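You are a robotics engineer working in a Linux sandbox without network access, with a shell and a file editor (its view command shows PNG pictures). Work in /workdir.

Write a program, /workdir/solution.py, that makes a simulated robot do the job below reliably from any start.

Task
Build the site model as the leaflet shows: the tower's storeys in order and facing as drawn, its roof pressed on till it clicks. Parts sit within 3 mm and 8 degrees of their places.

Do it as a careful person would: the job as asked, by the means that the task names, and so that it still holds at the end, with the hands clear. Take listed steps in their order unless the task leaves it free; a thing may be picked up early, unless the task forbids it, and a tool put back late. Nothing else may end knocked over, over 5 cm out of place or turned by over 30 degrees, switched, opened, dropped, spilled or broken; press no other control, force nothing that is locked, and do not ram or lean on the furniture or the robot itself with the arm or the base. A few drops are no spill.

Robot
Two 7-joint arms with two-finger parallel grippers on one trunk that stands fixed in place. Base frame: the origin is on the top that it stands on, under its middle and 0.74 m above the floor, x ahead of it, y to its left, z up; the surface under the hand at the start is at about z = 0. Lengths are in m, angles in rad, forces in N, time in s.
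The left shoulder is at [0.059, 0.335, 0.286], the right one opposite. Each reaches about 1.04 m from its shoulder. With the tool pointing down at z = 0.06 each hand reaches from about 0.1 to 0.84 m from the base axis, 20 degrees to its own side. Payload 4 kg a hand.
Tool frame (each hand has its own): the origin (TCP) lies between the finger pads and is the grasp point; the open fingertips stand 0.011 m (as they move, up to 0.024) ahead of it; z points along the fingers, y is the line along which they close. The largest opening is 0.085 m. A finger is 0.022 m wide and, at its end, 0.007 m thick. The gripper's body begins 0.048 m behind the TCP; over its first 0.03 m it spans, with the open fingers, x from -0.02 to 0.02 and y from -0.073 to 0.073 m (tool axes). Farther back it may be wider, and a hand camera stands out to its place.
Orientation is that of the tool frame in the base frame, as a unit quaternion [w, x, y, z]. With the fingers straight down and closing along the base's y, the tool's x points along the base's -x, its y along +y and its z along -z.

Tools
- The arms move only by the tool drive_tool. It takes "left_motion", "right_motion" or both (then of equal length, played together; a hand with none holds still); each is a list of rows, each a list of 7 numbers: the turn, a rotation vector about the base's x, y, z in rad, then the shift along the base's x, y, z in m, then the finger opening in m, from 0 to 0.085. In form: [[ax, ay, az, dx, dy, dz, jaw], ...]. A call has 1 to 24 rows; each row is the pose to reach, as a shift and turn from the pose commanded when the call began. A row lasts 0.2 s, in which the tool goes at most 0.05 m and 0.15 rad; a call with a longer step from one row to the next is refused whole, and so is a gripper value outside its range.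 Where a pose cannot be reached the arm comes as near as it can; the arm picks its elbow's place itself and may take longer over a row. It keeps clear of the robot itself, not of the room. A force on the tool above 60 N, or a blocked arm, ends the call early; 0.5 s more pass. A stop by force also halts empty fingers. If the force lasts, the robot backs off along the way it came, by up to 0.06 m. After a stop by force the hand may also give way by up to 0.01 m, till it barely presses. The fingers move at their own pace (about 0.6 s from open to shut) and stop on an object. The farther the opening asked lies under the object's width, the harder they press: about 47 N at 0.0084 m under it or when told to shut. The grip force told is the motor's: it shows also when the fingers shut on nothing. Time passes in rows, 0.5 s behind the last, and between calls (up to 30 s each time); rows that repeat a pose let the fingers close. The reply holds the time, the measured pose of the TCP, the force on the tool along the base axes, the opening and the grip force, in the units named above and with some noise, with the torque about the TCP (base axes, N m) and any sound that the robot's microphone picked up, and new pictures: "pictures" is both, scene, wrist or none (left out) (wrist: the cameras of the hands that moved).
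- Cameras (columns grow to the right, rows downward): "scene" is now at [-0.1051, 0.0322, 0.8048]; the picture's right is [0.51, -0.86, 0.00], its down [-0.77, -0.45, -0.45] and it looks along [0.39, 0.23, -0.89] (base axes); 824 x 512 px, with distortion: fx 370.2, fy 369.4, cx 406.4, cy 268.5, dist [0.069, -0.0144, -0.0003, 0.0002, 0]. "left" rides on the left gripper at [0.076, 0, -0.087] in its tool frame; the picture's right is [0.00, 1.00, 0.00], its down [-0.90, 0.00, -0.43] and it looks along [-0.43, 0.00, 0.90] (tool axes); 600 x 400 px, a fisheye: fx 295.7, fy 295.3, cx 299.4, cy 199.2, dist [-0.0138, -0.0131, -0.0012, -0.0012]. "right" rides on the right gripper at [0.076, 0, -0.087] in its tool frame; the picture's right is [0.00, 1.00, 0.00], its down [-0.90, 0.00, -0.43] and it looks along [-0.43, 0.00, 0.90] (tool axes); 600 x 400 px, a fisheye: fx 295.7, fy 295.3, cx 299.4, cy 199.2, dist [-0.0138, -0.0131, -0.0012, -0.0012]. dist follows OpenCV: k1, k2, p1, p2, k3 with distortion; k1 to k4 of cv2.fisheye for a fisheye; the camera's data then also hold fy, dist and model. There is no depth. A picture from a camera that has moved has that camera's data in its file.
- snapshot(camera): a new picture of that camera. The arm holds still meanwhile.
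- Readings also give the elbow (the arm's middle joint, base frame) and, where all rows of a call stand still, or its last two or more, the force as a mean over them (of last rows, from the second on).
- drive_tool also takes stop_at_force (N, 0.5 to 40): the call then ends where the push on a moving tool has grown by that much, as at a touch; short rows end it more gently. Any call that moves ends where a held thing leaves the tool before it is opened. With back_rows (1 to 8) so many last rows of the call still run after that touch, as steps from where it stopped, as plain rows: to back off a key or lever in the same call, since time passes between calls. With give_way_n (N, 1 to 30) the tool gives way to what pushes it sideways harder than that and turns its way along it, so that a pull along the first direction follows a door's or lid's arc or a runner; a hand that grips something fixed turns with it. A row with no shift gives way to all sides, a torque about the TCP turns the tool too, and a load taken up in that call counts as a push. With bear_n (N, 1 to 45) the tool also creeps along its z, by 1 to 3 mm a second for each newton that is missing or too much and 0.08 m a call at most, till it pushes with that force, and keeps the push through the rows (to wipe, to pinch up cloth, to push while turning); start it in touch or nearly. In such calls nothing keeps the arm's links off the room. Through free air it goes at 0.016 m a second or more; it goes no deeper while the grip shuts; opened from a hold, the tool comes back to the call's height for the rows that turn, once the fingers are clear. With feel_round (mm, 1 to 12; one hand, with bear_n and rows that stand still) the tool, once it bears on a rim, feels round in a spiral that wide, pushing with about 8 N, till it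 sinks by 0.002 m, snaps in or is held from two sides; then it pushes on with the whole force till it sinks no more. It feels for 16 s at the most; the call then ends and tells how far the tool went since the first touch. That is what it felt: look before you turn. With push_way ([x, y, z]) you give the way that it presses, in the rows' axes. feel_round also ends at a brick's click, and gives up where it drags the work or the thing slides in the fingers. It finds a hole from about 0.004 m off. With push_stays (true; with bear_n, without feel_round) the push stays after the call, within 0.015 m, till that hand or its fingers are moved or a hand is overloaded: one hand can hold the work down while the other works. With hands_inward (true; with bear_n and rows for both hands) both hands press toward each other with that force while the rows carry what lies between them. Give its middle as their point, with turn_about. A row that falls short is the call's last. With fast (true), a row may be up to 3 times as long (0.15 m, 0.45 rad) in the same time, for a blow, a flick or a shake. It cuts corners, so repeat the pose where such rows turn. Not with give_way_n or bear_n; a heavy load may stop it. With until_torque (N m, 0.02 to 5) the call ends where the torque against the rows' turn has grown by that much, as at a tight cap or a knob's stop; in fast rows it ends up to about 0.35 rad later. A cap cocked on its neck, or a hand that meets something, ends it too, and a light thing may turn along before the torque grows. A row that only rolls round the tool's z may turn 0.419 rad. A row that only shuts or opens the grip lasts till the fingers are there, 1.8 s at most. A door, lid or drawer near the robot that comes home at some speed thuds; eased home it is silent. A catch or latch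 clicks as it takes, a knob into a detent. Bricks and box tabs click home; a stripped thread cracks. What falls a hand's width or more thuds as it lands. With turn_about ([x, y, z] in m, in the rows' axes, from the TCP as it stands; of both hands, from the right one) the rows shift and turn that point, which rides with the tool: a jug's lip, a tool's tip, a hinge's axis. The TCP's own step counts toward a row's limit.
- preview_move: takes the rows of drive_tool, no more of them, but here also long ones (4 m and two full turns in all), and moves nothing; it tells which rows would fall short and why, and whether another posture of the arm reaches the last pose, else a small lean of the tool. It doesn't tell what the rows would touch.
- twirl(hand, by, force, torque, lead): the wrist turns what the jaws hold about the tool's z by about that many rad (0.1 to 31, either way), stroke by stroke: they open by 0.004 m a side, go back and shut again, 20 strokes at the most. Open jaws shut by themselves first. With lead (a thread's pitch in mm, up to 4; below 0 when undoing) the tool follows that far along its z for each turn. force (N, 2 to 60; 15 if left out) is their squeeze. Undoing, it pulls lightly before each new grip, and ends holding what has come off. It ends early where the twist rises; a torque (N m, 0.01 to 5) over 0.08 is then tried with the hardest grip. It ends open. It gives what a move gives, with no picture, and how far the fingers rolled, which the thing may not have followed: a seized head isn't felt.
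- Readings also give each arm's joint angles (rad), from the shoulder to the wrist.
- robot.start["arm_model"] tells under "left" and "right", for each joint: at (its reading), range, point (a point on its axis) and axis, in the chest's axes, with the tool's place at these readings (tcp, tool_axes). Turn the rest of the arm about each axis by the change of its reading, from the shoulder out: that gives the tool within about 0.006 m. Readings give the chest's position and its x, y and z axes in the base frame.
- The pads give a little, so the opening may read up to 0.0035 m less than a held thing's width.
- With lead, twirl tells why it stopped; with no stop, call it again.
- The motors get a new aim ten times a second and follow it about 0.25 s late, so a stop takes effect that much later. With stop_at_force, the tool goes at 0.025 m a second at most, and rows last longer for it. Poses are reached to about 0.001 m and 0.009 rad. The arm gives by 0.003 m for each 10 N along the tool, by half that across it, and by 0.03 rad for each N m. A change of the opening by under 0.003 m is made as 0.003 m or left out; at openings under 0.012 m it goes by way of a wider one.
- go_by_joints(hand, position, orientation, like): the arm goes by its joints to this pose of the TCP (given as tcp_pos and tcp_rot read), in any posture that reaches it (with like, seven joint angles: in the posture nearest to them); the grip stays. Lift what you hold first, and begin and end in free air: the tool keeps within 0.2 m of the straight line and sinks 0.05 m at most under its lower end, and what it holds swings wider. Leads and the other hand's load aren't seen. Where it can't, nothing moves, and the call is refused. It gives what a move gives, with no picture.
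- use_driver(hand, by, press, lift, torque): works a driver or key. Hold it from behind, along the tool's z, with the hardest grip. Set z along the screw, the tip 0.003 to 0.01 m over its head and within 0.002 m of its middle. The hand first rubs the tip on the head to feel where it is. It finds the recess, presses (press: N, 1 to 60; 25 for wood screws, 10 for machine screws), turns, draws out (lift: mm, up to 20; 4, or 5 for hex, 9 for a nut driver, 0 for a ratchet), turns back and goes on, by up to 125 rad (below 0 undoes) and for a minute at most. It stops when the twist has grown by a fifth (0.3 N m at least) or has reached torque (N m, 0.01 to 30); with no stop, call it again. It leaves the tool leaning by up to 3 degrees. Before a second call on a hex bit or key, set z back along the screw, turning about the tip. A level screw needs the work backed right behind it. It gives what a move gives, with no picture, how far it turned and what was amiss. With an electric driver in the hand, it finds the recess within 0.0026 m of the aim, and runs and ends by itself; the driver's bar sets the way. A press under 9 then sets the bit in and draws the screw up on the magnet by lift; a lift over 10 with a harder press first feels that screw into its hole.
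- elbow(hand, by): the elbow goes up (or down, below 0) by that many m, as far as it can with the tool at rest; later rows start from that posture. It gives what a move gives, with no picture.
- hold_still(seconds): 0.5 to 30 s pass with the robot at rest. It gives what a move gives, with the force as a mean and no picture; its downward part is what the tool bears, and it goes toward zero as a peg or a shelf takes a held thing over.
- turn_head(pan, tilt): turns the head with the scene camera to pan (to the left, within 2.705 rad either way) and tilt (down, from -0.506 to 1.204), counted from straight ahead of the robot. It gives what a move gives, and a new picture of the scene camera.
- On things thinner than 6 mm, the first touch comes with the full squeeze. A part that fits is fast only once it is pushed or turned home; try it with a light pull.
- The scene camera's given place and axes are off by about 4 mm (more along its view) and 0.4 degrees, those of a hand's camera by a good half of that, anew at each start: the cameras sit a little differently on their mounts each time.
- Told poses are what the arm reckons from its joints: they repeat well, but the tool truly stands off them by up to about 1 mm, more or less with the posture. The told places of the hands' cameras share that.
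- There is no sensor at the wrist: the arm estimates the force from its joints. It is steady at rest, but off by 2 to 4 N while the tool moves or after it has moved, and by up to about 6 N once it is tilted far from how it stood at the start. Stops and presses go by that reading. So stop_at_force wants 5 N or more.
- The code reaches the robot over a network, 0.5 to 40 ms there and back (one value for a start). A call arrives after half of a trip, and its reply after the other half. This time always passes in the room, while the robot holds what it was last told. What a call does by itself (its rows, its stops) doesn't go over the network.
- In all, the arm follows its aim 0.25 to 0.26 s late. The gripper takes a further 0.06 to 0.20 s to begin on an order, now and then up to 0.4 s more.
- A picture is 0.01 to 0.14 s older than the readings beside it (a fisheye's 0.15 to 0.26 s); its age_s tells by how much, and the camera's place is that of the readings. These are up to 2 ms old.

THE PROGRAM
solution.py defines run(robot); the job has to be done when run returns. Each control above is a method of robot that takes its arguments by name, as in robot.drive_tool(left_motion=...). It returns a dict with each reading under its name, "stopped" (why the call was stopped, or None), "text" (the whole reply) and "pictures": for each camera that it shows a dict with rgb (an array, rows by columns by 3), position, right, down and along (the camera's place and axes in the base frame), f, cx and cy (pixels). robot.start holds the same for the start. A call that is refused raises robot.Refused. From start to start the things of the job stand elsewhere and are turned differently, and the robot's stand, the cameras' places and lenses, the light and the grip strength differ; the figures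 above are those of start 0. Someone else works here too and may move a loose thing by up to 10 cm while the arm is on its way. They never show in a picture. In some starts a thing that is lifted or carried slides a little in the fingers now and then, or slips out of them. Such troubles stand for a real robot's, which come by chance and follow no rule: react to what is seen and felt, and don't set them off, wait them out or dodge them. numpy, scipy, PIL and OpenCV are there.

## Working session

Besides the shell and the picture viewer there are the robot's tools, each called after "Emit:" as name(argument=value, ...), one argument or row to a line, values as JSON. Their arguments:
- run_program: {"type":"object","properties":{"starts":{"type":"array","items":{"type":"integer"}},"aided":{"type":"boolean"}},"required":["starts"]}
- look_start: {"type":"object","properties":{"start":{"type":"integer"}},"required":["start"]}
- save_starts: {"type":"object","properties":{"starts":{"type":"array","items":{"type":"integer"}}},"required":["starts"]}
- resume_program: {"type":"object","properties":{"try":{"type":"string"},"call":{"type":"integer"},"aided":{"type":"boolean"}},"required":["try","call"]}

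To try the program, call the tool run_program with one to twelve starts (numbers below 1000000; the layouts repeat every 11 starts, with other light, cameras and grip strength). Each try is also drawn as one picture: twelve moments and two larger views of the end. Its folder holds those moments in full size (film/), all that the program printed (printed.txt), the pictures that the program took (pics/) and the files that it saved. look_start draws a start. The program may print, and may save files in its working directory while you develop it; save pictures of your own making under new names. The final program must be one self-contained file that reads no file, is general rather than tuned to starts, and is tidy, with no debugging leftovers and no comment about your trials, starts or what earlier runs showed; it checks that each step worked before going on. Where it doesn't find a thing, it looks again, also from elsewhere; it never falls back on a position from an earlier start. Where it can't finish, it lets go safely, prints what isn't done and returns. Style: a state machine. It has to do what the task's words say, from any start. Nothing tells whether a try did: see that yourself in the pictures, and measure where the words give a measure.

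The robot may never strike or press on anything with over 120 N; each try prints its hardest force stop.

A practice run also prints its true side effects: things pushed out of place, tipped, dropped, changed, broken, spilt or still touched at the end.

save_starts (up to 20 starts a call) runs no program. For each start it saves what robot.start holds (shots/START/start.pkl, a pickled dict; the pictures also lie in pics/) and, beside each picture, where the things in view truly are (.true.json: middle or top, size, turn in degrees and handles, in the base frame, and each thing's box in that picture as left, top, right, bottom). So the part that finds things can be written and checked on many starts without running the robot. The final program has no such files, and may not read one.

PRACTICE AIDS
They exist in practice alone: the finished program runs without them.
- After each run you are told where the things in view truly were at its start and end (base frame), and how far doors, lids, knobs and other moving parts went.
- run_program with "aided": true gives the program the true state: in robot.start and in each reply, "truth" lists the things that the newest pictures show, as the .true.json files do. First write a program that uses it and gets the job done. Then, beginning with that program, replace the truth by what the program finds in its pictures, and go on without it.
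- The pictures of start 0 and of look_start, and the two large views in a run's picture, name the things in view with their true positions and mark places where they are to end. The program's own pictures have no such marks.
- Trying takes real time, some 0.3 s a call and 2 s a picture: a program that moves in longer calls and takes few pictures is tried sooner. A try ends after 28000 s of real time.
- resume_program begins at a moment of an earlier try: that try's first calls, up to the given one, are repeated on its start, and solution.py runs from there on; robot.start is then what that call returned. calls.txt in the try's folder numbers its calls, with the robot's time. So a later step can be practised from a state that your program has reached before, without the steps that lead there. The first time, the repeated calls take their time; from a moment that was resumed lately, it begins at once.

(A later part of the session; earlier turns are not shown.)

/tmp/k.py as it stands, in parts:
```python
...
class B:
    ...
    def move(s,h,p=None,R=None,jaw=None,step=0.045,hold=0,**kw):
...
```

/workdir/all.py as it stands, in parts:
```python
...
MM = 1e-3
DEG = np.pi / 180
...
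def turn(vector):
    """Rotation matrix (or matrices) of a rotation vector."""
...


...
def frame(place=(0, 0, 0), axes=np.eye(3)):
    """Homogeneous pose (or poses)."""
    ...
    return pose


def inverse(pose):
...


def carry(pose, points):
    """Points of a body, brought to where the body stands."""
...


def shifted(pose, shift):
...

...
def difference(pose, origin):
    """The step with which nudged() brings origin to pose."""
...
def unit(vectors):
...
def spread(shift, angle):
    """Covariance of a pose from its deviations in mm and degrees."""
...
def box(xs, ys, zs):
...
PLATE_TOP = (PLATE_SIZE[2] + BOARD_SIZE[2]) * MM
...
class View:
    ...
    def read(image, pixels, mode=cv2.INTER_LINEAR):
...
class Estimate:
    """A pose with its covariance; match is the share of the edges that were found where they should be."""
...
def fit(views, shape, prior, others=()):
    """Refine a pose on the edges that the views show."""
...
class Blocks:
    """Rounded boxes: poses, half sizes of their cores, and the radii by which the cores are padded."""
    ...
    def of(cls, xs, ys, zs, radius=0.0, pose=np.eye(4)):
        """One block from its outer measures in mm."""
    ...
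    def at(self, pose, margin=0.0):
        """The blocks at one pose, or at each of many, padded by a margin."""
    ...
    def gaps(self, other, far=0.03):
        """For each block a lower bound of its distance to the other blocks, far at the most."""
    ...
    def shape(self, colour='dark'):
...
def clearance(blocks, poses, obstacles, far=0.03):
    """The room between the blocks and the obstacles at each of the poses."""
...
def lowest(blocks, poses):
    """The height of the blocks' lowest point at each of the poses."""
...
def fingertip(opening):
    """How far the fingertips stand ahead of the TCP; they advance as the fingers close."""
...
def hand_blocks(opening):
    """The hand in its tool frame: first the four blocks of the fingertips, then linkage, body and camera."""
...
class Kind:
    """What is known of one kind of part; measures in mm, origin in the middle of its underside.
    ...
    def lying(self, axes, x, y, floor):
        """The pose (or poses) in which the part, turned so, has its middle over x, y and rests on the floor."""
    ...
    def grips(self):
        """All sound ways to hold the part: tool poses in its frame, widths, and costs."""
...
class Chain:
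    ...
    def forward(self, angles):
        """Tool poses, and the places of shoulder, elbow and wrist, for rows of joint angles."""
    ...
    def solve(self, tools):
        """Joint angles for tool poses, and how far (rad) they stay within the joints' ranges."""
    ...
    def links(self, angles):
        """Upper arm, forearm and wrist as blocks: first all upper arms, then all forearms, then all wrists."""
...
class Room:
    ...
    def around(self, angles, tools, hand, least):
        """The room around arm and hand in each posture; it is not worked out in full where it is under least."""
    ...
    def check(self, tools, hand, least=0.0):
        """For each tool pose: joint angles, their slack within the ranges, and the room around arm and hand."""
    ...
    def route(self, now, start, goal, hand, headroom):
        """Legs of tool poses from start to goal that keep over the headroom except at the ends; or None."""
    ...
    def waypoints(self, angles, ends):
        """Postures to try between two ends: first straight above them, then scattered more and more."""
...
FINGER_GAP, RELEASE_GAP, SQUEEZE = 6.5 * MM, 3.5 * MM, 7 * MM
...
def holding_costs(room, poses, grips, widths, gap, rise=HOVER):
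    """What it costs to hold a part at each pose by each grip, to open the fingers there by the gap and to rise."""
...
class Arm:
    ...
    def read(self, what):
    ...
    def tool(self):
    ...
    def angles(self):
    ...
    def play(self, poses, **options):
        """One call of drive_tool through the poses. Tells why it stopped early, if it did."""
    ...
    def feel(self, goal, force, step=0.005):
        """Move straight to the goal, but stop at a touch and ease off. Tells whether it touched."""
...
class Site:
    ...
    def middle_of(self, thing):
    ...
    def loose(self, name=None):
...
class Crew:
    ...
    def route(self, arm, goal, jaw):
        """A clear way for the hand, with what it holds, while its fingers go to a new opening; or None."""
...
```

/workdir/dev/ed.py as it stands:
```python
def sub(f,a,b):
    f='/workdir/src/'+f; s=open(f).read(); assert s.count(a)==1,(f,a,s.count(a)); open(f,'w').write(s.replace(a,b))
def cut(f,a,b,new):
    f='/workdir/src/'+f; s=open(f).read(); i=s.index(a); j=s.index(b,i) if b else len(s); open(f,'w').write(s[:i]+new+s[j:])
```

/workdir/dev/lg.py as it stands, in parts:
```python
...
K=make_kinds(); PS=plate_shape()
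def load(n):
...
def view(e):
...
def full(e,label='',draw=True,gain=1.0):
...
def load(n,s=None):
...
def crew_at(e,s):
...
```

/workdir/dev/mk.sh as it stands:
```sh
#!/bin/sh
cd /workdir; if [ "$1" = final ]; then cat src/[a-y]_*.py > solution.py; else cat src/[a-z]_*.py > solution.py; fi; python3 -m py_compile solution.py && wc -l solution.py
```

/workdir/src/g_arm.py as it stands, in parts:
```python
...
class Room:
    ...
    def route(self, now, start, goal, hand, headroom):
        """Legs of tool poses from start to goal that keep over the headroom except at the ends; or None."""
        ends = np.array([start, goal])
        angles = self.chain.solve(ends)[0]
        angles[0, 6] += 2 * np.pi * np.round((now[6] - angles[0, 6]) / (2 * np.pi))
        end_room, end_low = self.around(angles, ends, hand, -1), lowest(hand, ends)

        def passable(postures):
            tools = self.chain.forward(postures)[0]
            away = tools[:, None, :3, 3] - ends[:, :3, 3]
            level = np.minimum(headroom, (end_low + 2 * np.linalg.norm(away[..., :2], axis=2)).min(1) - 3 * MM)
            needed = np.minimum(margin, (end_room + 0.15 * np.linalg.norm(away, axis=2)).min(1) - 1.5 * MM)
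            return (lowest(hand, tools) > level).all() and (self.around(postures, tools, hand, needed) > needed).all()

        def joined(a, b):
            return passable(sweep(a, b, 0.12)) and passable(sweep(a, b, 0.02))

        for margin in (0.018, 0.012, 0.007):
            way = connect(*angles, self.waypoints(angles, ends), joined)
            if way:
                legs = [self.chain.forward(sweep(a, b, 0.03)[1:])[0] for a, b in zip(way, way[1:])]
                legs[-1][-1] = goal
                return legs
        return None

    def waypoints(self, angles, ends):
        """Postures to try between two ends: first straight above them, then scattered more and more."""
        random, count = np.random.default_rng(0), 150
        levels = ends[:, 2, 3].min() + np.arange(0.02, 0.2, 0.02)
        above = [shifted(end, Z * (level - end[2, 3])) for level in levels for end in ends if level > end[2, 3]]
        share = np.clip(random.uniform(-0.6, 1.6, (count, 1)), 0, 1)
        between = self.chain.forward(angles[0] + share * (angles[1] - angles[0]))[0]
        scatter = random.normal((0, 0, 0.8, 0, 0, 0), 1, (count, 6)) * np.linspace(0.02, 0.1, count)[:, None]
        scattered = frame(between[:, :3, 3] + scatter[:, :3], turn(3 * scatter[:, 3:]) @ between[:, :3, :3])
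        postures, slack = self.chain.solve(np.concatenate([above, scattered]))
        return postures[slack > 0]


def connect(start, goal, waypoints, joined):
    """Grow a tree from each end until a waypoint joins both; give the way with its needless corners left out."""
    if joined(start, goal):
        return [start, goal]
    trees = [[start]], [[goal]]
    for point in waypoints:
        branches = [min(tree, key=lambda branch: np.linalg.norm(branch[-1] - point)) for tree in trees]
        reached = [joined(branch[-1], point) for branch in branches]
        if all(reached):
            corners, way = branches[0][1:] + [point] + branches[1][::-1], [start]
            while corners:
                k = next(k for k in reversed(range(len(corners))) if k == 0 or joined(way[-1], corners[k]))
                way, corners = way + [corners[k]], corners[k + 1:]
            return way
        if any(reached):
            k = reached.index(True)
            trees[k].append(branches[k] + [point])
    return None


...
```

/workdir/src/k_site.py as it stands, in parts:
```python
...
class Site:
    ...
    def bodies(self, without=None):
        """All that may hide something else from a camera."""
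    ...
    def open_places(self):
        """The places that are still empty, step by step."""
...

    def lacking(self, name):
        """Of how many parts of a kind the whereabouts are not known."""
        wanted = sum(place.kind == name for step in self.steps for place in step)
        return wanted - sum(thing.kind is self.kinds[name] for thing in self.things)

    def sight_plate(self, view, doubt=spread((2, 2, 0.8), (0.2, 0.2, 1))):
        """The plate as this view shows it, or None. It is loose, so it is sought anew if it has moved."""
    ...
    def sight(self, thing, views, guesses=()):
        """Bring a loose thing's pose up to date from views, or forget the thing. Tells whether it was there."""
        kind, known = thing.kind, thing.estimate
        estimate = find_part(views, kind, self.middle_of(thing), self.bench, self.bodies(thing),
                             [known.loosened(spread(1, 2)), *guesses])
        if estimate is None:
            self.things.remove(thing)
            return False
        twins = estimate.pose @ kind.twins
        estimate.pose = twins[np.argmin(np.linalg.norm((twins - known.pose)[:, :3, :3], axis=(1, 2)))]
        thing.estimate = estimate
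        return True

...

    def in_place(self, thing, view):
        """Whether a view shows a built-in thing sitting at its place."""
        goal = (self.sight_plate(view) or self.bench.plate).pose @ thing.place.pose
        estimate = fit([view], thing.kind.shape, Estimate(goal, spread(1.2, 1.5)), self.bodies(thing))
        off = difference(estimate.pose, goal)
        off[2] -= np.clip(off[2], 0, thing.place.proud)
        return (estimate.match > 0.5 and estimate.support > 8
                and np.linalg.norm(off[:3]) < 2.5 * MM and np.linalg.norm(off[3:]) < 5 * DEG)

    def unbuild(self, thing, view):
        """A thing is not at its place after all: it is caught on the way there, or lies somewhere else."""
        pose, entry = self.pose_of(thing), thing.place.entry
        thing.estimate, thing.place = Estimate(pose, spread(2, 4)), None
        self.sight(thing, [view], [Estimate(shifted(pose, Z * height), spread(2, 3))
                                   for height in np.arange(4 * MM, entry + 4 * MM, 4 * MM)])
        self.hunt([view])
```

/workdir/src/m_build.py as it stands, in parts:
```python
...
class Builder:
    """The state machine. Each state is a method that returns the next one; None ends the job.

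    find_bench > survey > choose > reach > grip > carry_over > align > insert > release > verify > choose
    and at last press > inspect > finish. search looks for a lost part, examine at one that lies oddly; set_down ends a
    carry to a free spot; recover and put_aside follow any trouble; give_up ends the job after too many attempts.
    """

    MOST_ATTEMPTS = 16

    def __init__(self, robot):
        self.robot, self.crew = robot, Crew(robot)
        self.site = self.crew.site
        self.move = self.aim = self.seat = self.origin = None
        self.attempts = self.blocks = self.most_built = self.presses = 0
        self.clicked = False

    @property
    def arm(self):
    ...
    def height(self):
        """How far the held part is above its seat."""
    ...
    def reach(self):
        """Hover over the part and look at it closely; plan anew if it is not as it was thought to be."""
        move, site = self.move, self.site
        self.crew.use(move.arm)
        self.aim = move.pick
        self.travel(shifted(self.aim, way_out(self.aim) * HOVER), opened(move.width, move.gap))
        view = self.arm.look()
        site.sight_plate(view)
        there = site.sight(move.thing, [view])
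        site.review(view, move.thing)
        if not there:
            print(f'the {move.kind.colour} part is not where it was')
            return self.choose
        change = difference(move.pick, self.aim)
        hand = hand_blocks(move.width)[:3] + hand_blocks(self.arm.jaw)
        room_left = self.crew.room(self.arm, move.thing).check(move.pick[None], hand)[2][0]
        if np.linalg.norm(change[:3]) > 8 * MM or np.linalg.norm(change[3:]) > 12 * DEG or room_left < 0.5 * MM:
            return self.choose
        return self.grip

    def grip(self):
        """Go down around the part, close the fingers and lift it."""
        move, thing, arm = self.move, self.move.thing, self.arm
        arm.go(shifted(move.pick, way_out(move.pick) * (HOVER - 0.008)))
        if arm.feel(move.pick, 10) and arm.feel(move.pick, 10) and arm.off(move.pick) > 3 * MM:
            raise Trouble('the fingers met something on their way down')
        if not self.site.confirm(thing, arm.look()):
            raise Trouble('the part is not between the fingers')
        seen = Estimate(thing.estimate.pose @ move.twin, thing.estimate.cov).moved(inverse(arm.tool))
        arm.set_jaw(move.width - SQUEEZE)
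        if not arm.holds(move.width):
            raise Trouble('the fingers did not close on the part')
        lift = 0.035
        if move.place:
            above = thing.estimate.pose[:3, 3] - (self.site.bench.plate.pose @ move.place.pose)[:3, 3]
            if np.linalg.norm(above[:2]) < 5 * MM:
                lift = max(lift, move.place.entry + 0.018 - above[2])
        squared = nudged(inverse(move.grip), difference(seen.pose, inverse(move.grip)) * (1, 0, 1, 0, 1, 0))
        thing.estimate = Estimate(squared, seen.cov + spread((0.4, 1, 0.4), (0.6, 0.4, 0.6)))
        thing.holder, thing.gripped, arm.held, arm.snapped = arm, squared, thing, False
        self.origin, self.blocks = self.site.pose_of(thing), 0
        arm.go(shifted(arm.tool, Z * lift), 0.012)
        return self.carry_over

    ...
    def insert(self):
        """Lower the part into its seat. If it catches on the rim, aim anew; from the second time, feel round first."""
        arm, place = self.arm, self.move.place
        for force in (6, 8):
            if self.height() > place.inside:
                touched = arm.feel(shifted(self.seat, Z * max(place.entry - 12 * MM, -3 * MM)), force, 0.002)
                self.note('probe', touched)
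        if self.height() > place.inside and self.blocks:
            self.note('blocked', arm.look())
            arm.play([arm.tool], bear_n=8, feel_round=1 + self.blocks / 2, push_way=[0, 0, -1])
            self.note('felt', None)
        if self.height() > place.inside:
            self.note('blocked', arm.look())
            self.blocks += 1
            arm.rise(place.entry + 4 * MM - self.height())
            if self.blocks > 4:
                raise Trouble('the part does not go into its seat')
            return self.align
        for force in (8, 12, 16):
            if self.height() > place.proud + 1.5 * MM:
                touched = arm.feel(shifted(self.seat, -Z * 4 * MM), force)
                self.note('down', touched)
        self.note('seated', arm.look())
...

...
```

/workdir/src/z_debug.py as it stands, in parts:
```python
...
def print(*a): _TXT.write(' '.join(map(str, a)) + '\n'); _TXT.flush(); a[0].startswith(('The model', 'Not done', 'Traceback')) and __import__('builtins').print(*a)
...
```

```bash
cd /workdir && python3 - <<'E'
exec(open('dev/ed.py').read())
cut('k_site.py','    def in_place(self','    def unbuild(','''    def socketed(self, thing, views, seat):
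        """A tree as it stands in a socket, where all that it can do is lean."""
        leans = frame(axes=turn(np.array([0 * X, X, -X, Y, -Y]) * 10 * DEG))
        return max((fit(views, thing.kind.shape, Estimate(pose, spread(0.4, (4, 4, 1))), self.bodies(thing))
                    for pose in seat @ leans), key=lambda each: each.support)

    def in_place(self, thing, view):
        """Whether a view shows a built-in thing sitting at its place."""
        seat = (self.sight_plate(view) or self.bench.plate).pose @ thing.place.pose
        if thing.kind.steady:
            estimate = fit([view], thing.kind.shape, Estimate(seat, spread(1.2, 1.5)), self.bodies(thing))
        else:
            estimate = self.socketed(thing, [view], seat)
        off = difference(estimate.pose, seat)
        off[2] -= np.clip(off[2], 0, thing.place.proud)
        return (estimate.match > 0.5 and estimate.support > 8
                and np.linalg.norm(off[:3]) < 2.5 * MM and np.linalg.norm(off[3:]) < 5 * DEG)

''')
E
cat > dev/lean.py <<'E'
exec(open('/workdir/dev/lg.py').read())
import sys
for a in sys.argv[1:]:
    n,s=map(int,a.split(':')); L=load(n,s); o=[]
    for i,e in enumerate(L):
        if e['state'] not in('verify','inspect'): continue
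        C=crew_at(e,s); S=C.site; v=view(e)
        for th in S.things:
            if th.name=='tree' and th.place and (th.cur or e['state']=='inspect'):
                seat=(S.sight_plate(v) or S.bench.plate).pose@th.place.pose
                r=S.socketed(th,[v],seat); mid=carry(seat,th.kind.shape.middle)
                tr=min(e['truth'],key=lambda x:np.linalg.norm(np.array(x.get('centre',(9,9,9)))-mid))
                o.append('%s%d %.1f/%d m%.2f'%(e['state'][0],i,np.linalg.norm(difference(r.pose,seat)[3:])/DEG,tr['tilt'],r.match))
    print(a,' | '.join(o))
E
python3 dev/lean.py 21:36 21:38 19:8 20:33 20:35 21:32 21:37 20:9 20:20 20:34 19:10 19:21 19:53 19:7
```

```text
21:36 v44 2.3/0 m0.90 | v61 1.1/74 m0.37 | v62 9.6/74 m0.19 | v63 12.2/74 m0.17 | v73 8.2/0 m0.64 | v95 0.4/0 m0.54 | i143 0.7/0 m0.80 | i143 1.0/0 m0.64 | i143 2.5/0 m0.94
21:38 v49 1.8/0 m0.91 | v55 0.7/0 m0.80 | v68 4.8/6 m0.85 | i122 0.9/0 m0.88 | i122 9.4/12 m0.83 | i122 0.8/0 m0.68 | i123 0.0/0 m0.00 | i123 10.5/12 m0.89 | i123 0.5/0 m0.00 | i124 1.8/0 m1.00 | i124 10.6/12 m0.80 | i124 1.0/0 m0.87 | v138 9.4/0 m0.08 | v139 0.4/0 m0.04 | v140 10.3/0 m0.06
19:8 v41 2.8/0 m0.56 | v47 2.5/0 m0.85 | v53 0.9/0 m0.76 | i93 1.5/0 m0.90 | i93 0.3/0 m0.78 | i93 1.5/0 m0.78
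20:33 v36 0.9/0 m0.78 | v45 2.0/0 m0.82 | v51 0.5/0 m0.84 | i94 1.2/0 m0.93 | i94 1.5/0 m0.69 | i94 0.8/0 m0.94
20:35 v40 1.3/0 m0.93 | v49 1.5/0 m0.83 | v55 2.7/0 m0.79
21:32 v43 2.4/0 m0.71 | v50 0.2/0 m0.86 | v56 0.7/0 m0.78 | i134 0.3/0 m0.95 | i134 2.0/0 m0.79 | i134 1.6/0 m0.83
21:37 v37 1.2/0 m0.65 | v63 2.0/0 m0.76
20:9 v36 1.4/0 m0.71 | v42 2.2/0 m0.90 | v50 2.6/0 m0.76 | i92 1.0/0 m0.91 | i92 1.4/0 m0.84 | i92 1.5/0 m0.93
20:20 v34 2.3/0 m0.67 | v40 1.5/0 m0.75 | v47 1.2/0 m0.71 | i88 1.8/0 m0.88 | i88 1.4/0 m0.84 | i88 2.9/0 m0.85
20:34 v34 2.6/0 m0.88 | v40 1.1/0 m0.92 | v46 1.5/0 m0.87 | i88 2.7/0 m0.92 | i88 2.1/0 m0.88 | i88 1.5/0 m0.90
19:10 v43 2.5/3 m0.63 | v49 1.7/0 m0.91 | v55 1.4/0 m0.72 | i94 1.3/0 m0.81 | i94 1.8/0 m0.92 | i94 2.3/0 m0.75
19:21 v46 2.5/0 m0.58 | v55 0.6/0 m0.84 | v67 2.2/0 m0.83 | i110 2.4/0 m0.57 | i110 1.4/0 m0.82 | i110 2.4/0 m0.55
19:53 v34 1.6/0 m0.63 | v40 1.4/0 m0.85 | v49 2.0/0 m0.75 | i88 1.6/0 m0.93 | i88 1.6/0 m0.56 | i88 1.2/0 m0.91
19:7 v35 0.7/0 m0.90 | v44 1.8/0 m0.75 | v50 1.7/0 m0.86 | i93 1.9/0 m0.90 | i93 1.0/0 m0.93 | i93 2.0/0 m0.82
```

```bash
cd /workdir && python3 - <<'E'
exec(open('dev/ed.py').read())
sub('k_site.py',"np.linalg.norm(off[3:]) < 5 * DEG)","np.linalg.norm(off[3:]) < 4 * DEG)")
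sub('k_site.py',"""        twins = estimate.pose @ kind.twins
""","""        seat = self.seat_under(thing, estimate.pose)
        if seat and not kind.steady and estimate.upright:
            estimate = self.socketed(thing, views, self.bench.plate.pose @ seat.pose)
        twins = estimate.pose @ kind.twins
""")
sub('k_site.py',"""    def lacking(self, name):""","""    def seat_under(self, thing, pose):
        \"\"\"The empty place in which, or right over which, the thing is at this pose; or None.\"\"\"
        for place in (place for step in self.open_places() for place in step if self.kinds[place.kind] is thing.kind):
            off = (pose - self.bench.plate.pose @ place.pose)[:3, 3]
            if np.linalg.norm(off[:2]) < 7 * MM and off[2] < place.entry:
                return place
        return None

    def lacking(self, name):""")
sub('m_build.py',"""        lift = 0.035
        if move.place:
            above = thing.estimate.pose[:3, 3] - (self.site.bench.plate.pose @ move.place.pose)[:3, 3]
            if np.linalg.norm(above[:2]) < 5 * MM:
                lift = max(lift, move.place.entry + 0.018 - above[2])
""","""        lift, seat = 0.035, self.site.seat_under(thing, thing.estimate.pose)
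        if seat:
            lift = max(lift, PLATE_TOP + seat.pose[2, 3] + seat.entry + 0.018 - thing.estimate.pose[2, 3])
""")
sub('m_build.py',"""            print(f'the {move.kind.colour} part is not where it was')
            return self.choose
""","""            print(f'the {move.kind.colour} part is not where it was')
            self.arm.shunned.append(self.aim)
            return self.choose
""")
sub('m_build.py',"""            arm.play([arm.tool], bear_n=8, feel_round=1 + self.blocks / 2, push_way=[0, 0, -1])
""","""            arm.play([arm.tool], bear_n=8, feel_round=min(1 + self.blocks, 4), push_way=[0, 0, -1])
            astray = (arm.tool - self.seat)[:3, 3] * (1, 1, 0)
            if self.height() < place.inside:
                self.seat = shifted(self.seat, unit(astray) * max(np.linalg.norm(astray) - self.LAG, 0))
                arm.feel(shifted(self.seat, Z * self.height()), 8)
""")
sub('m_build.py',"""    MOST_ATTEMPTS = 16
""","""    MOST_ATTEMPTS = 16
    LAG = 1.2 * MM  # of a part's foot behind the tool, while it is dragged over a rim
""")
E
sh dev/mk.sh
grep -n -B3 "no clear way" runs/019_start21/debug.txt runs/021_start32/debug.txt runs/021_start36/debug.txt | cut -c1-170 | head -40
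```

```text
2197 solution.py
runs/019_start21/debug.txt-146-[446.2] reach (cpu 1.1) m0.93 c1.03 q [ 1.   1.  -1.1  1.6  1.   1.1  1.9]
runs/019_start21/debug.txt-147-    #87 confirm True [-0.69  0.42  0.19  0.61  0.59  0.13] m0.90 c1.08
runs/019_start21/debug.txt-148-[452.0] grip (cpu 0.1) opening 41.9 force 40
runs/019_start21/debug.txt:149:carry_over: the left arm has no clear way
--
runs/021_start32/debug.txt-207-[578.2] reach (cpu 1.4) m0.91 c1.03 q [ 1.4  0.7 -0.3  1.6  0.2  0.9  2.4]
runs/021_start32/debug.txt-208-    #108 confirm True [-0.25  0.3  -0.6  -0.19  0.44 -0.04] m0.89 c1.05
runs/021_start32/debug.txt-209-[587.0] grip (cpu 0.2) opening 42.0 force 24
runs/021_start32/debug.txt:210:carry_over: the left arm has no clear way
--
runs/021_start36/debug.txt-147-[426.7] reach (cpu 0.9) m0.80 c0.64 q [ 1.4  0.9  0.1  1.3 -0.3  1.2  0.4]
runs/021_start36/debug.txt-148-    #75 confirm True [-0.57  0.15 -0.37 -0.22 -0.04  0.08] m0.62 c0.35
runs/021_start36/debug.txt-149-[443.5] grip (cpu 0.2) opening 23.2 force 24
runs/021_start36/debug.txt:150:carry_over: the left arm has no clear way
--
runs/021_start36/debug.txt-156-[462.8] reach (cpu 0.6) m0.76 c0.61 q [ 1.3  0.9  0.1  1.3 -0.3  1.2  0.5]
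runs/021_start36/debug.txt-157-    #79 confirm True [ 0.26  0.04 -0.54  0.09  0.1   0.33] m0.54 c0.33
runs/021_start36/debug.txt-158-[469.1] grip (cpu 0.2) opening 24.0 force 24
runs/021_start36/debug.txt:159:carry_over: the left arm has no clear way
--
runs/021_start36/debug.txt-165-[488.6] reach (cpu 0.4) m0.78 c0.63 q [ 1.3  0.9  0.1  1.3 -0.3  1.2  0.4]
runs/021_start36/debug.txt-166-    #83 confirm True [ 0.14 -0.18 -0.77  0.36 -0.01  0.37] m0.53 c0.31
runs/021_start36/debug.txt-167-[494.5] grip (cpu 0.2) opening 24.0 force 24
runs/021_start36/debug.txt:168:carry_over: the left arm has no clear way
```

```bash
cd /workdir && cat > dev/routes.py <<'E'
exec(open('/workdir/dev/lg.py').read())
import sys
def case(n,s,i,L=None):
    L=L or load(n,s); e=L[i]; C=crew_at(e,s); S=C.site; th=next(x for x in S.things if x.cur); arm=C.arm
    T=shifted(e['tool'],Z*0.035); held=inverse(e['tool'])@th.estimate.pose
    arm.reading[arm.name+'_tcp_pos']=T[:3,3]; arm.reading[arm.name+'_joint angles']=arm.chain.solve(T[None])[0][0]
    w=min([g for g in set(th.kind.grips[1])],key=lambda g:abs(g+0.013-e['opening']))
    arm.reading[arm.name+'_opening']=w; arm.jaw=w
    th.estimate=Estimate(held,spread(1,1)); th.holder=arm; arm.held=th
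    if e['goal'] is None: return None
    pl=min((q for st in S.steps for q in st if q.kind==th.name),key=lambda q:np.linalg.norm((q.pose-e['goal'])[:3,3]))
    goal=shifted(e['plate']@e['goal']@inverse(held),Z*(0.018+pl.entry))
    return C,arm,goal
def length(legs): 
    P=np.concatenate(legs)[:,:3,3]; return np.linalg.norm(np.diff(P,axis=0),axis=1).sum()
if __name__=='__main__' and len(sys.argv)>1:
  for a in sys.argv[1:]:
    n,s,i=map(int,a.split(':')); C,arm,goal=case(n,s,i); t=time.time(); r=C.route(arm,goal,arm.jaw)
    print(a,'none' if not r else '%d legs %.2f m'%(len(r),length(r)),'%.1fs'%(time.time()-t),(arm.tool[:3,3]*1e3).round(),arm.tool[:3,2].round(2),arm.tool[:3,0].round(2),'->',(goal[:3,3]*1e3).round())
    room=C.room(arm); hand=hand_blocks(arm.opening)+arm.held.kind.blocks.at(arm.held.estimate.pose)
    for d in (Z,X,-X,Y,-Y): print('   ',d,(room.check(shifted(arm.tool,np.arange(0,0.15,0.02)[:,None]*d),hand,-1)[2]*1e3).round())
E
python3 dev/routes.py 19:21:87 21:32:108 21:36:75
```

```text
19:21:87 none 1.7s [  83. -181.   64.] [ 0.02 -0.02 -1.  ] [-0.54  0.84 -0.02] -> [ 258. -315.  193.]
    [0. 0. 1.] [10. 10. 10.  9.  9.  9.  9.  9.]
    [1. 0. 0.] [   10.    12.    15.    12.    10.    10.    10. -1000.]
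    [-1. -0. -0.] [ 10.   9.   9.  11.   4.  -2.  -9. -15.]
    [0. 1. 0.] [10. 15. 15.  8.  0. -4. -5. -7.]
    [-0. -1. -0.] [ 10.  -0. -10. -20. -29. -39. -48. -55.]
21:32:108 none 1.7s [  83. -179.   67.] [ 0.01 -0.   -1.  ] [-0.55  0.84 -0.01] -> [ 259. -314.  196.]
    [0. 0. 1.] [8. 8. 8. 8. 8. 7. 7. 7.]
    [1. 0. 0.] [    8.    10.    14.    12.    10.    10.    10. -1000.]
    [-1. -0. -0.] [  8.   7.   8.   9.   5.  -1.  -8. -14.]
    [0. 1. 0.] [ 8. 15. 15.  9.  1. -4. -4. -7.]
    [-0. -1. -0.] [  8.  -2. -11. -21. -31. -40. -48. -55.]Traceback (most recent call last):
  File "/workdir/dev/routes.py", line 18, in <module>
    n,s,i=map(int,a.split(':')); C,arm,goal=case(n,s,i); t=time.time(); r=C.route(arm,goal,arm.jaw)
                                 ^^^^^^^^^^
TypeError: cannot unpack non-iterable NoneType object
```

```bash
cd /workdir && cat > /tmp/t.py <<'E'
import sys; sys.argv=sys.argv[:1]
exec(open('/workdir/dev/routes.py').read())
C,arm,goal=case(21,32,108); room=C.room(arm); hand=hand_blocks(arm.opening)+arm.held.kind.blocks.at(arm.held.estimate.pose)
a,sl,r=room.check(np.array([arm.tool,goal]),hand,-1); print(a,sl,r*1e3, goal[:3,2], goal[:3,0])
for d in (Z,X,-X,Y,-Y): print('   ',d,(room.check(shifted(goal,np.arange(0,0.15,0.02)[:,None]*d),hand,-1)[2]*1e3).round())
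q=np.linspace(a[0],a[1],12); T=arm.chain.forward(q)[0]; print((room.around(q,T,hand,-1)*1e3).round(), (lowest(hand,T)*1e3).round())
print((arm.chain.links(q).gaps(room.large,0.1).reshape(3,-1)*1e3).round())
for k in range(len(room.large.poses)):
    g=min(arm.chain.links(q).gaps(room.large[k:k+1],0.1).min(),clearance(hand,T,room.large[k:k+1],0.1).min())
    if g<0.04: print(k,(room.large.poses[k,:3,3]*1e3).round(),round(g*1e3))
W=room.waypoints(a,np.array([arm.tool,goal])); print(len(W),(room.around(W,arm.chain.forward(W)[0],hand,-1)>0.007).sum())
E
python3 /tmp/t.py
```

```text
[[ 1.53  0.74  0.    1.6   0.01  0.8   2.6 ]
 [ 1.27  1.03  0.    0.53 -0.    1.58  0.3 ]] [0.25 0.18] [ 8.23 14.17] [-0.  0. -1.] [ 0. -1. -0.]
    [0. 0. 1.] [   14.    14.    14. -1000. -1000. -1000. -1000. -1000.]
    [1. 0. 0.] [   14.    14.    14. -1000. -1000. -1000. -1000. -1000.]
    [-1. -0. -0.] [ 14.  13.   4.  -6. -16. -25. -34. -39.]
    [0. 1. 0.] [14. 14. 14. 14. 14. 14. 14. 14.]
    [-0. -1. -0.] [   14. -1000. -1000. -1000. -1000. -1000. -1000. -1000.]
[  8.  -1.  -8. -12. -26. -31. -23. -20. -11.  -7.   6.  14.] [ 36.  45.  54.  65.  76.  88. 100. 113. 125. 138. 151. 164.]
[[ 30.  30.  29.  29.  29.  29.  29.  29.  29.  29.  28.  28.]
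 [ 29.  11.  -3. -11. -12.  -7.   3.  17.  32.  48.  63.  79.]
 [ 16.  -2. -16. -24. -25. -20. -10.   4.  19.  36.  53.  70.]]
3 [  60. -330.   93.] -33
4 [  60. -330.  286.] -62
5 [  53. -330.  496.] -42
23 [274. 482. 748.] 28
112 41
```

```bash
cd /workdir && python3 - <<'E'
exec(open('dev/ed.py').read())
sub('g_arm.py',"""        for margin in (0.018, 0.012, 0.007):
            way = connect(*angles, self.waypoints(angles, ends), joined)
""","""        waypoints = self.waypoints(angles, ends)
        room = self.around(waypoints, self.chain.forward(waypoints)[0], hand, 0.005)
        for margin in (0.018, 0.012, 0.005):
            way = connect(*angles, waypoints[room > np.minimum(margin, end_room.min())], joined)
""")
cut('g_arm.py','    def waypoints(self','def connect(','''    def waypoints(self, angles, ends):
        """Postures to try between two ends: first straight above them, then scattered more and more."""
        random, count = np.random.default_rng(0), 300
        levels = ends[:, 2, 3].min() + np.arange(0.02, 0.2, 0.02)
        above = [shifted(end, Z * (level - end[2, 3])) for level in levels for end in ends if level > end[2, 3]]
        share = np.clip(random.uniform(-0.6, 1.6, (count, 1)), 0, 1)
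        between = self.chain.forward(angles[0] + share * (angles[1] - angles[0]))[0]
        scatter = random.normal((0.3, 0, 0.8, 0, 0, 0), 1, (count, 6)) * np.linspace(0.02, 0.12, count)[:, None]
        scatter[::2, 3:] = 0
        scattered = frame(between[:, :3, 3] + scatter[:, :3], turn(3 * scatter[:, 3:]) @ between[:, :3, :3])
        postures, slack = self.chain.solve(np.concatenate([above, scattered]))
        return postures[slack > 0]


''')
E
python3 dev/routes.py 19:21:87 21:32:108 | grep -v "^  "
cat > dev/routes2.py <<'E'
import sys; A=sys.argv[1:]; sys.argv=sys.argv[:1]
exec(open('/workdir/dev/routes.py').read())
for a in A:
    n,s=map(int,a.split(':')); L=load(n,s); o=[]
    for i,e in enumerate(L):
        if e['state']=='grip':
            c=case(n,s,i,L)
            if not c: continue
            C,arm,goal=c; t=time.time(); r=C.route(arm,goal,arm.jaw)
            if r:
                P=np.concatenate(r); hand=hand_blocks(arm.opening)+arm.held.kind.blocks.at(arm.held.estimate.pose)
                o.append('%d/%.2f/%.1fs'%(len(r),length(r),time.time()-t))
            else: o.append('NONE%d'%i)
    print(a,' '.join(o))
E
python3 dev/routes2.py 19:21 21:32 20:9 20:20 20:33 20:34 20:35 19:7 19:8
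```

```text
19:21:87 3 legs 0.59 m 0.6s [  83. -181.   64.] [ 0.02 -0.02 -1.  ] [-0.54  0.84 -0.02] -> [ 258. -315.  193.]
21:32:108 3 legs 0.59 m 0.6s [  83. -179.   67.] [ 0.01 -0.   -1.  ] [-0.55  0.84 -0.01] -> [ 259. -314.  196.]
19:21 NONE11 NONE17 4/0.57/0.8s NONE42 3/0.48/0.1s NONE57 3/0.60/0.2s NONE63 2/0.24/0.0s 2/0.26/0.1s 5/0.42/0.8s 3/0.59/0.6s 2/0.27/0.5s 2/0.33/0.5s 2/0.35/0.5s
21:32 3/0.22/0.1s NONE15 NONE28 4/0.53/0.8s NONE39 NONE45 3/0.69/0.2s 2/0.32/0.1s NONE63 2/0.28/0.1s 2/0.26/0.1s 5/0.43/0.8s 2/0.22/0.4s 3/0.59/0.6s 2/0.30/0.5s 2/0.33/0.4s 2/0.35/0.5s 2/0.27/0.6s
20:9 3/0.23/0.1s NONE15 3/0.29/0.2s NONE31 3/0.42/0.2s 2/0.69/0.1s 2/0.30/0.1s 2/0.26/0.1s 2/0.27/0.1s 2/0.26/0.1s 3/0.32/0.4s 2/0.31/0.1s 2/0.38/0.1s
20:20 3/0.24/0.1s NONE15 3/0.31/0.1s NONE30 3/0.39/0.1s 2/0.65/0.1s 2/0.30/0.1s 2/0.25/0.1s 2/0.23/0.1s 3/0.32/0.4s 2/0.31/0.1s 2/0.38/0.1s
20:33 2/0.36/0.2s 3/0.33/0.1s 5/0.29/0.1s 5/0.60/0.4s 4/0.28/0.3s 3/0.33/0.2s 3/0.33/0.2s 2/0.33/0.1s 2/0.29/0.1s 3/0.51/0.2s 2/0.50/0.1s 2/0.47/0.1s 2/0.41/0.1s 2/0.41/0.1s
20:34 3/0.22/0.1s 3/0.43/0.3s 3/0.38/0.1s NONE30 4/0.21/0.2s NONE42 2/0.39/0.1s 2/0.33/0.1s 4/0.42/0.6s 2/0.32/0.1s 2/0.38/0.1s 2/0.44/0.1s
20:35 NONE9 NONE15 NONE27 3/0.35/0.1s NONE42 3/0.41/0.1s 2/0.26/0.1s 2/0.29/0.1s 3/0.60/0.6s 2/0.30/0.7s 2/0.36/0.8s 2/0.38/0.2s
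19:7 3/0.23/0.1s 3/0.34/0.2s 3/0.26/0.1s NONE30 4/0.37/0.3s NONE46 3/0.25/0.1s 3/0.24/0.2s 3/0.45/0.1s 2/0.37/0.1s 2/0.32/0.1s 2/0.38/0.1s
19:8 4/0.66/0.1s 3/0.39/0.1s 3/0.54/0.3s 3/0.46/1.1s 3/0.37/0.1s 6/0.60/0.3s 2/0.25/1.5s 3/0.42/0.4s 2/0.31/0.1s 4/0.44/0.3s 2/0.30/0.1s 2/0.39/0.1s
```

```bash
cd /workdir && python3 - <<'E'
s=open('dev/routes.py').read()
s=s.replace("    return C,arm,goal","    if i+1<len(L) and L[i+1]['state']=='align': goal=L[i+1]['tool']\n    return C,arm,goal")
open('dev/routes.py','w').write(s)
E
python3 dev/routes2.py 19:21 21:32 20:9 20:35 | sed -E 's#/[0-9.]+s##g'
```

```text
19:21 3/0.22 3/0.35 4/0.57 5/0.41 4/0.66 NONE57 3/0.60 3/0.60 2/0.32 2/0.26 5/0.42 3/0.59 2/0.27 2/0.33 2/0.35
21:32 3/0.22 3/0.34 NONE28 4/0.53 5/0.41 4/0.47 3/0.68 2/0.32 3/0.33 2/0.28 2/0.26 5/0.43 2/0.22 3/0.59 2/0.30 2/0.33 2/0.35 2/0.27
20:9 3/0.24 3/0.30 3/0.29 3/0.29 4/0.66 3/0.46 2/0.30 2/0.27 2/0.27 2/0.26 3/0.32 2/0.31 2/0.38
20:35 3/0.23 3/0.34 4/0.61 3/0.40 3/0.67 3/0.42 2/0.26 2/0.29 3/0.60 2/0.30 2/0.35 2/0.38
```

```bash
cd /workdir && cat > /tmp/t.py <<'E'
import sys; sys.argv=sys.argv[:1]
exec(open('/workdir/dev/routes.py').read())
L=load(21,36); L[75]['goal']=np.eye(4); L[76]['state']='x'
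C,arm,goal=case(21,36,75,L); goal=shifted(arm.tool,(0.15,0.2,0)); room=C.room(arm); hand=hand_blocks(arm.opening)+arm.held.kind.blocks.at(arm.held.estimate.pose)
print(arm.tool, room.check(np.array([arm.tool,goal]),hand,-1))
for d in (Z,X,-X,Y,-Y): print('   ',d,(room.check(shifted(arm.tool,np.arange(-0.04,0.15,0.02)[:,None]*d),hand,-1)[2]*1e3).round())
r=C.route(arm,goal,arm.jaw); print(r and [l[-1][:3,3] for l in r])
E
python3 /tmp/t.py
```

```text
[[ 0.02 -0.97 -0.26  0.13]
 [-0.99 -0.05  0.11 -0.19]
 [-0.12  0.25 -0.96  0.07]
 [ 0.    0.    0.    1.  ]] (array([[ 1.31,  0.89,  0.  ,  1.33, -0.24,  1.12,  0.36],
       [ 0.88,  0.69,  0.  ,  1.77, -0.16,  0.94,  0.77]]), array([0.71, 0.69]), array([0.01, 0.02]))
    [0. 0. 1.] [-5.  9.  6.  1. -3. -5. -6. -6. -3. -2.]
    [1. 0. 0.] [-6. -1.  6. 13. 20. 10.  3. -2. -1. -1.]
    [-1. -0. -0.] [ 20.  13.   6.  -1.  -6. -11. -15. -15. -15. -17.]
    [0. 1. 0.] [ 1.  2.  6. 11. 17. 20. 20. 20. 18.  9.]
    [-0. -1. -0.] [ 17.  11.   6.   2.   1.  -0.  -8. -15. -17. -17.]
[array([ 0.12, -0.19,  0.18]), array([0.28, 0.01, 0.11]), array([0.28, 0.01, 0.07])]
```

```bash
cd /workdir && cat > /tmp/t.py <<'E'
exec(open('/workdir/dev/lg.py').read())
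kind=K['tree']
def lengthwise(width,half):
    pitches=turn(np.arange(0,360,15)[:,None]*DEG*Y); axes=np.concatenate([pitches,pitches@turn(Z*np.pi)])
    spots=box((-6,0,6),(0,),(0,))*MM
    tools=frame((spots[:,None]@np.swapaxes(axes,1,2)[None]).reshape(3,-1,3)-axes[:,:,2]*(fingertip(width*MM)-7*MM),axes).reshape(-1,4,4)
    return frame(Z*width/2*MM,turn(X*np.pi/2))@tools
G=lengthwise(48,2); WG=np.full(len(G),0.048)
tr=Kind('green',kind.shape,Blocks.of((-12,12),(-12,12),(18,48),8),[(90,6,0,1,15)],24,[X]); T,WT,_=tr.grips
ok=clearance(hand_blocks(0.013),T,tr.blocks)>0.0005; T,WT=T[ok],WT[ok]; print(len(G),len(T),len(kind.grips[0]))
def test(C,pose):
    r=[]
    for g,w,tw in ((kind.grips[0],kind.grips[1],kind.twins),(G,WG,kind.twins[:1]),(T,WT,kind.twins)):
        r.append(any(np.isfinite(holding_costs(C.room(a,*C.site.loose('tree')),pose@tw,g,w,RELEASE_GAP)).any() for a in C.arms))
    return r
for n,s in ((21,37),(21,38)):
    L=load(n,s); e=L[-1]; C=crew_at(e,s)
    for t in C.site.loose('tree'): print(n,s,(C.site.middle_of(t)*1e3).round(),t.estimate.pose[:3,2].round(2),test(C,t.estimate.pose))
L=load(21,37); e=L[-1]; C=crew_at(e,37); rnd=np.random.default_rng(0); R=[]
room=C.room(C.arm,*C.site.loose('tree'))
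while len(R)<50:
    p=carry(e['plate'],np.r_[rnd.uniform(-.075,.075),rnd.uniform(-.115,.115),0])
    pose=kind.lying(turn(Z*rnd.uniform(0,6.3))@kind.rests[1],p[0],p[1],p[2]+0.001)
    if clearance(Blocks.of((-11,11),(-11,11),(20,46),10)+Blocks.of((-3,3),(-3,3),(0,20),3),pose[None],room.small)[0]<0: continue
    R.append(test(C,pose))
R=np.array(R); print(R.mean(0),(R[:,0]|R[:,1]).mean(),(R[:,0]|R[:,2]).mean(),R.any(1).mean())
E
time python3 /tmp/t.py
```

```text
Traceback (most recent call last):
  File "/tmp/t.py", line 8, in <module>
    G=lengthwise(48,2); WG=np.full(len(G),0.048)
  File "/tmp/t.py", line 6, in lengthwise
    tools=frame((spots[:,None]@np.swapaxes(axes,1,2)[None]).reshape(3,-1,3)-axes[:,:,2]*(fingertip(width*MM)-7*MM),axes).reshape(-1,4,4)
                 ~~~~~~~~~~~~~^~~~~~~~~~~~~~~~~~~~~~~~~~~~
ValueError: operands could not be broadcast together with remapped shapes [original->remapped]: (3,1,3)->(3,newaxis,newaxis) (1,48,3,3)->(1,48,newaxis,newaxis)  and requested shape (1,3)

real	0m0.871s
user	0m1.099s
sys	0m0.052s
```

```bash
cd /workdir && sed -i 's#(spots\[:,None\]@np.swapaxes(axes,1,2)\[None\]).reshape(3,-1,3)#np.einsum("nij,sj->sni",axes,spots)#' /tmp/t.py && time python3 /tmp/t.py
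```

```text
144 704 2832
21 37 [ 301. -287.   40.] [-0.41  0.91  0.01] [False, False, False]
21 38 [316. 303.  40.] [-0.6   0.8   0.04] [False, False, True]
[0.78 0.58 0.74] 0.86 0.9 0.92
real	0m18.250s
user	0m18.638s
sys	0m0.150s
```

```bash
cd /workdir && sed -i 's/^_SLIPS = .*/_SLIPS = 0.0/' src/z_debug.py && sh dev/mk.sh
```

```text
2200 solution.py
```

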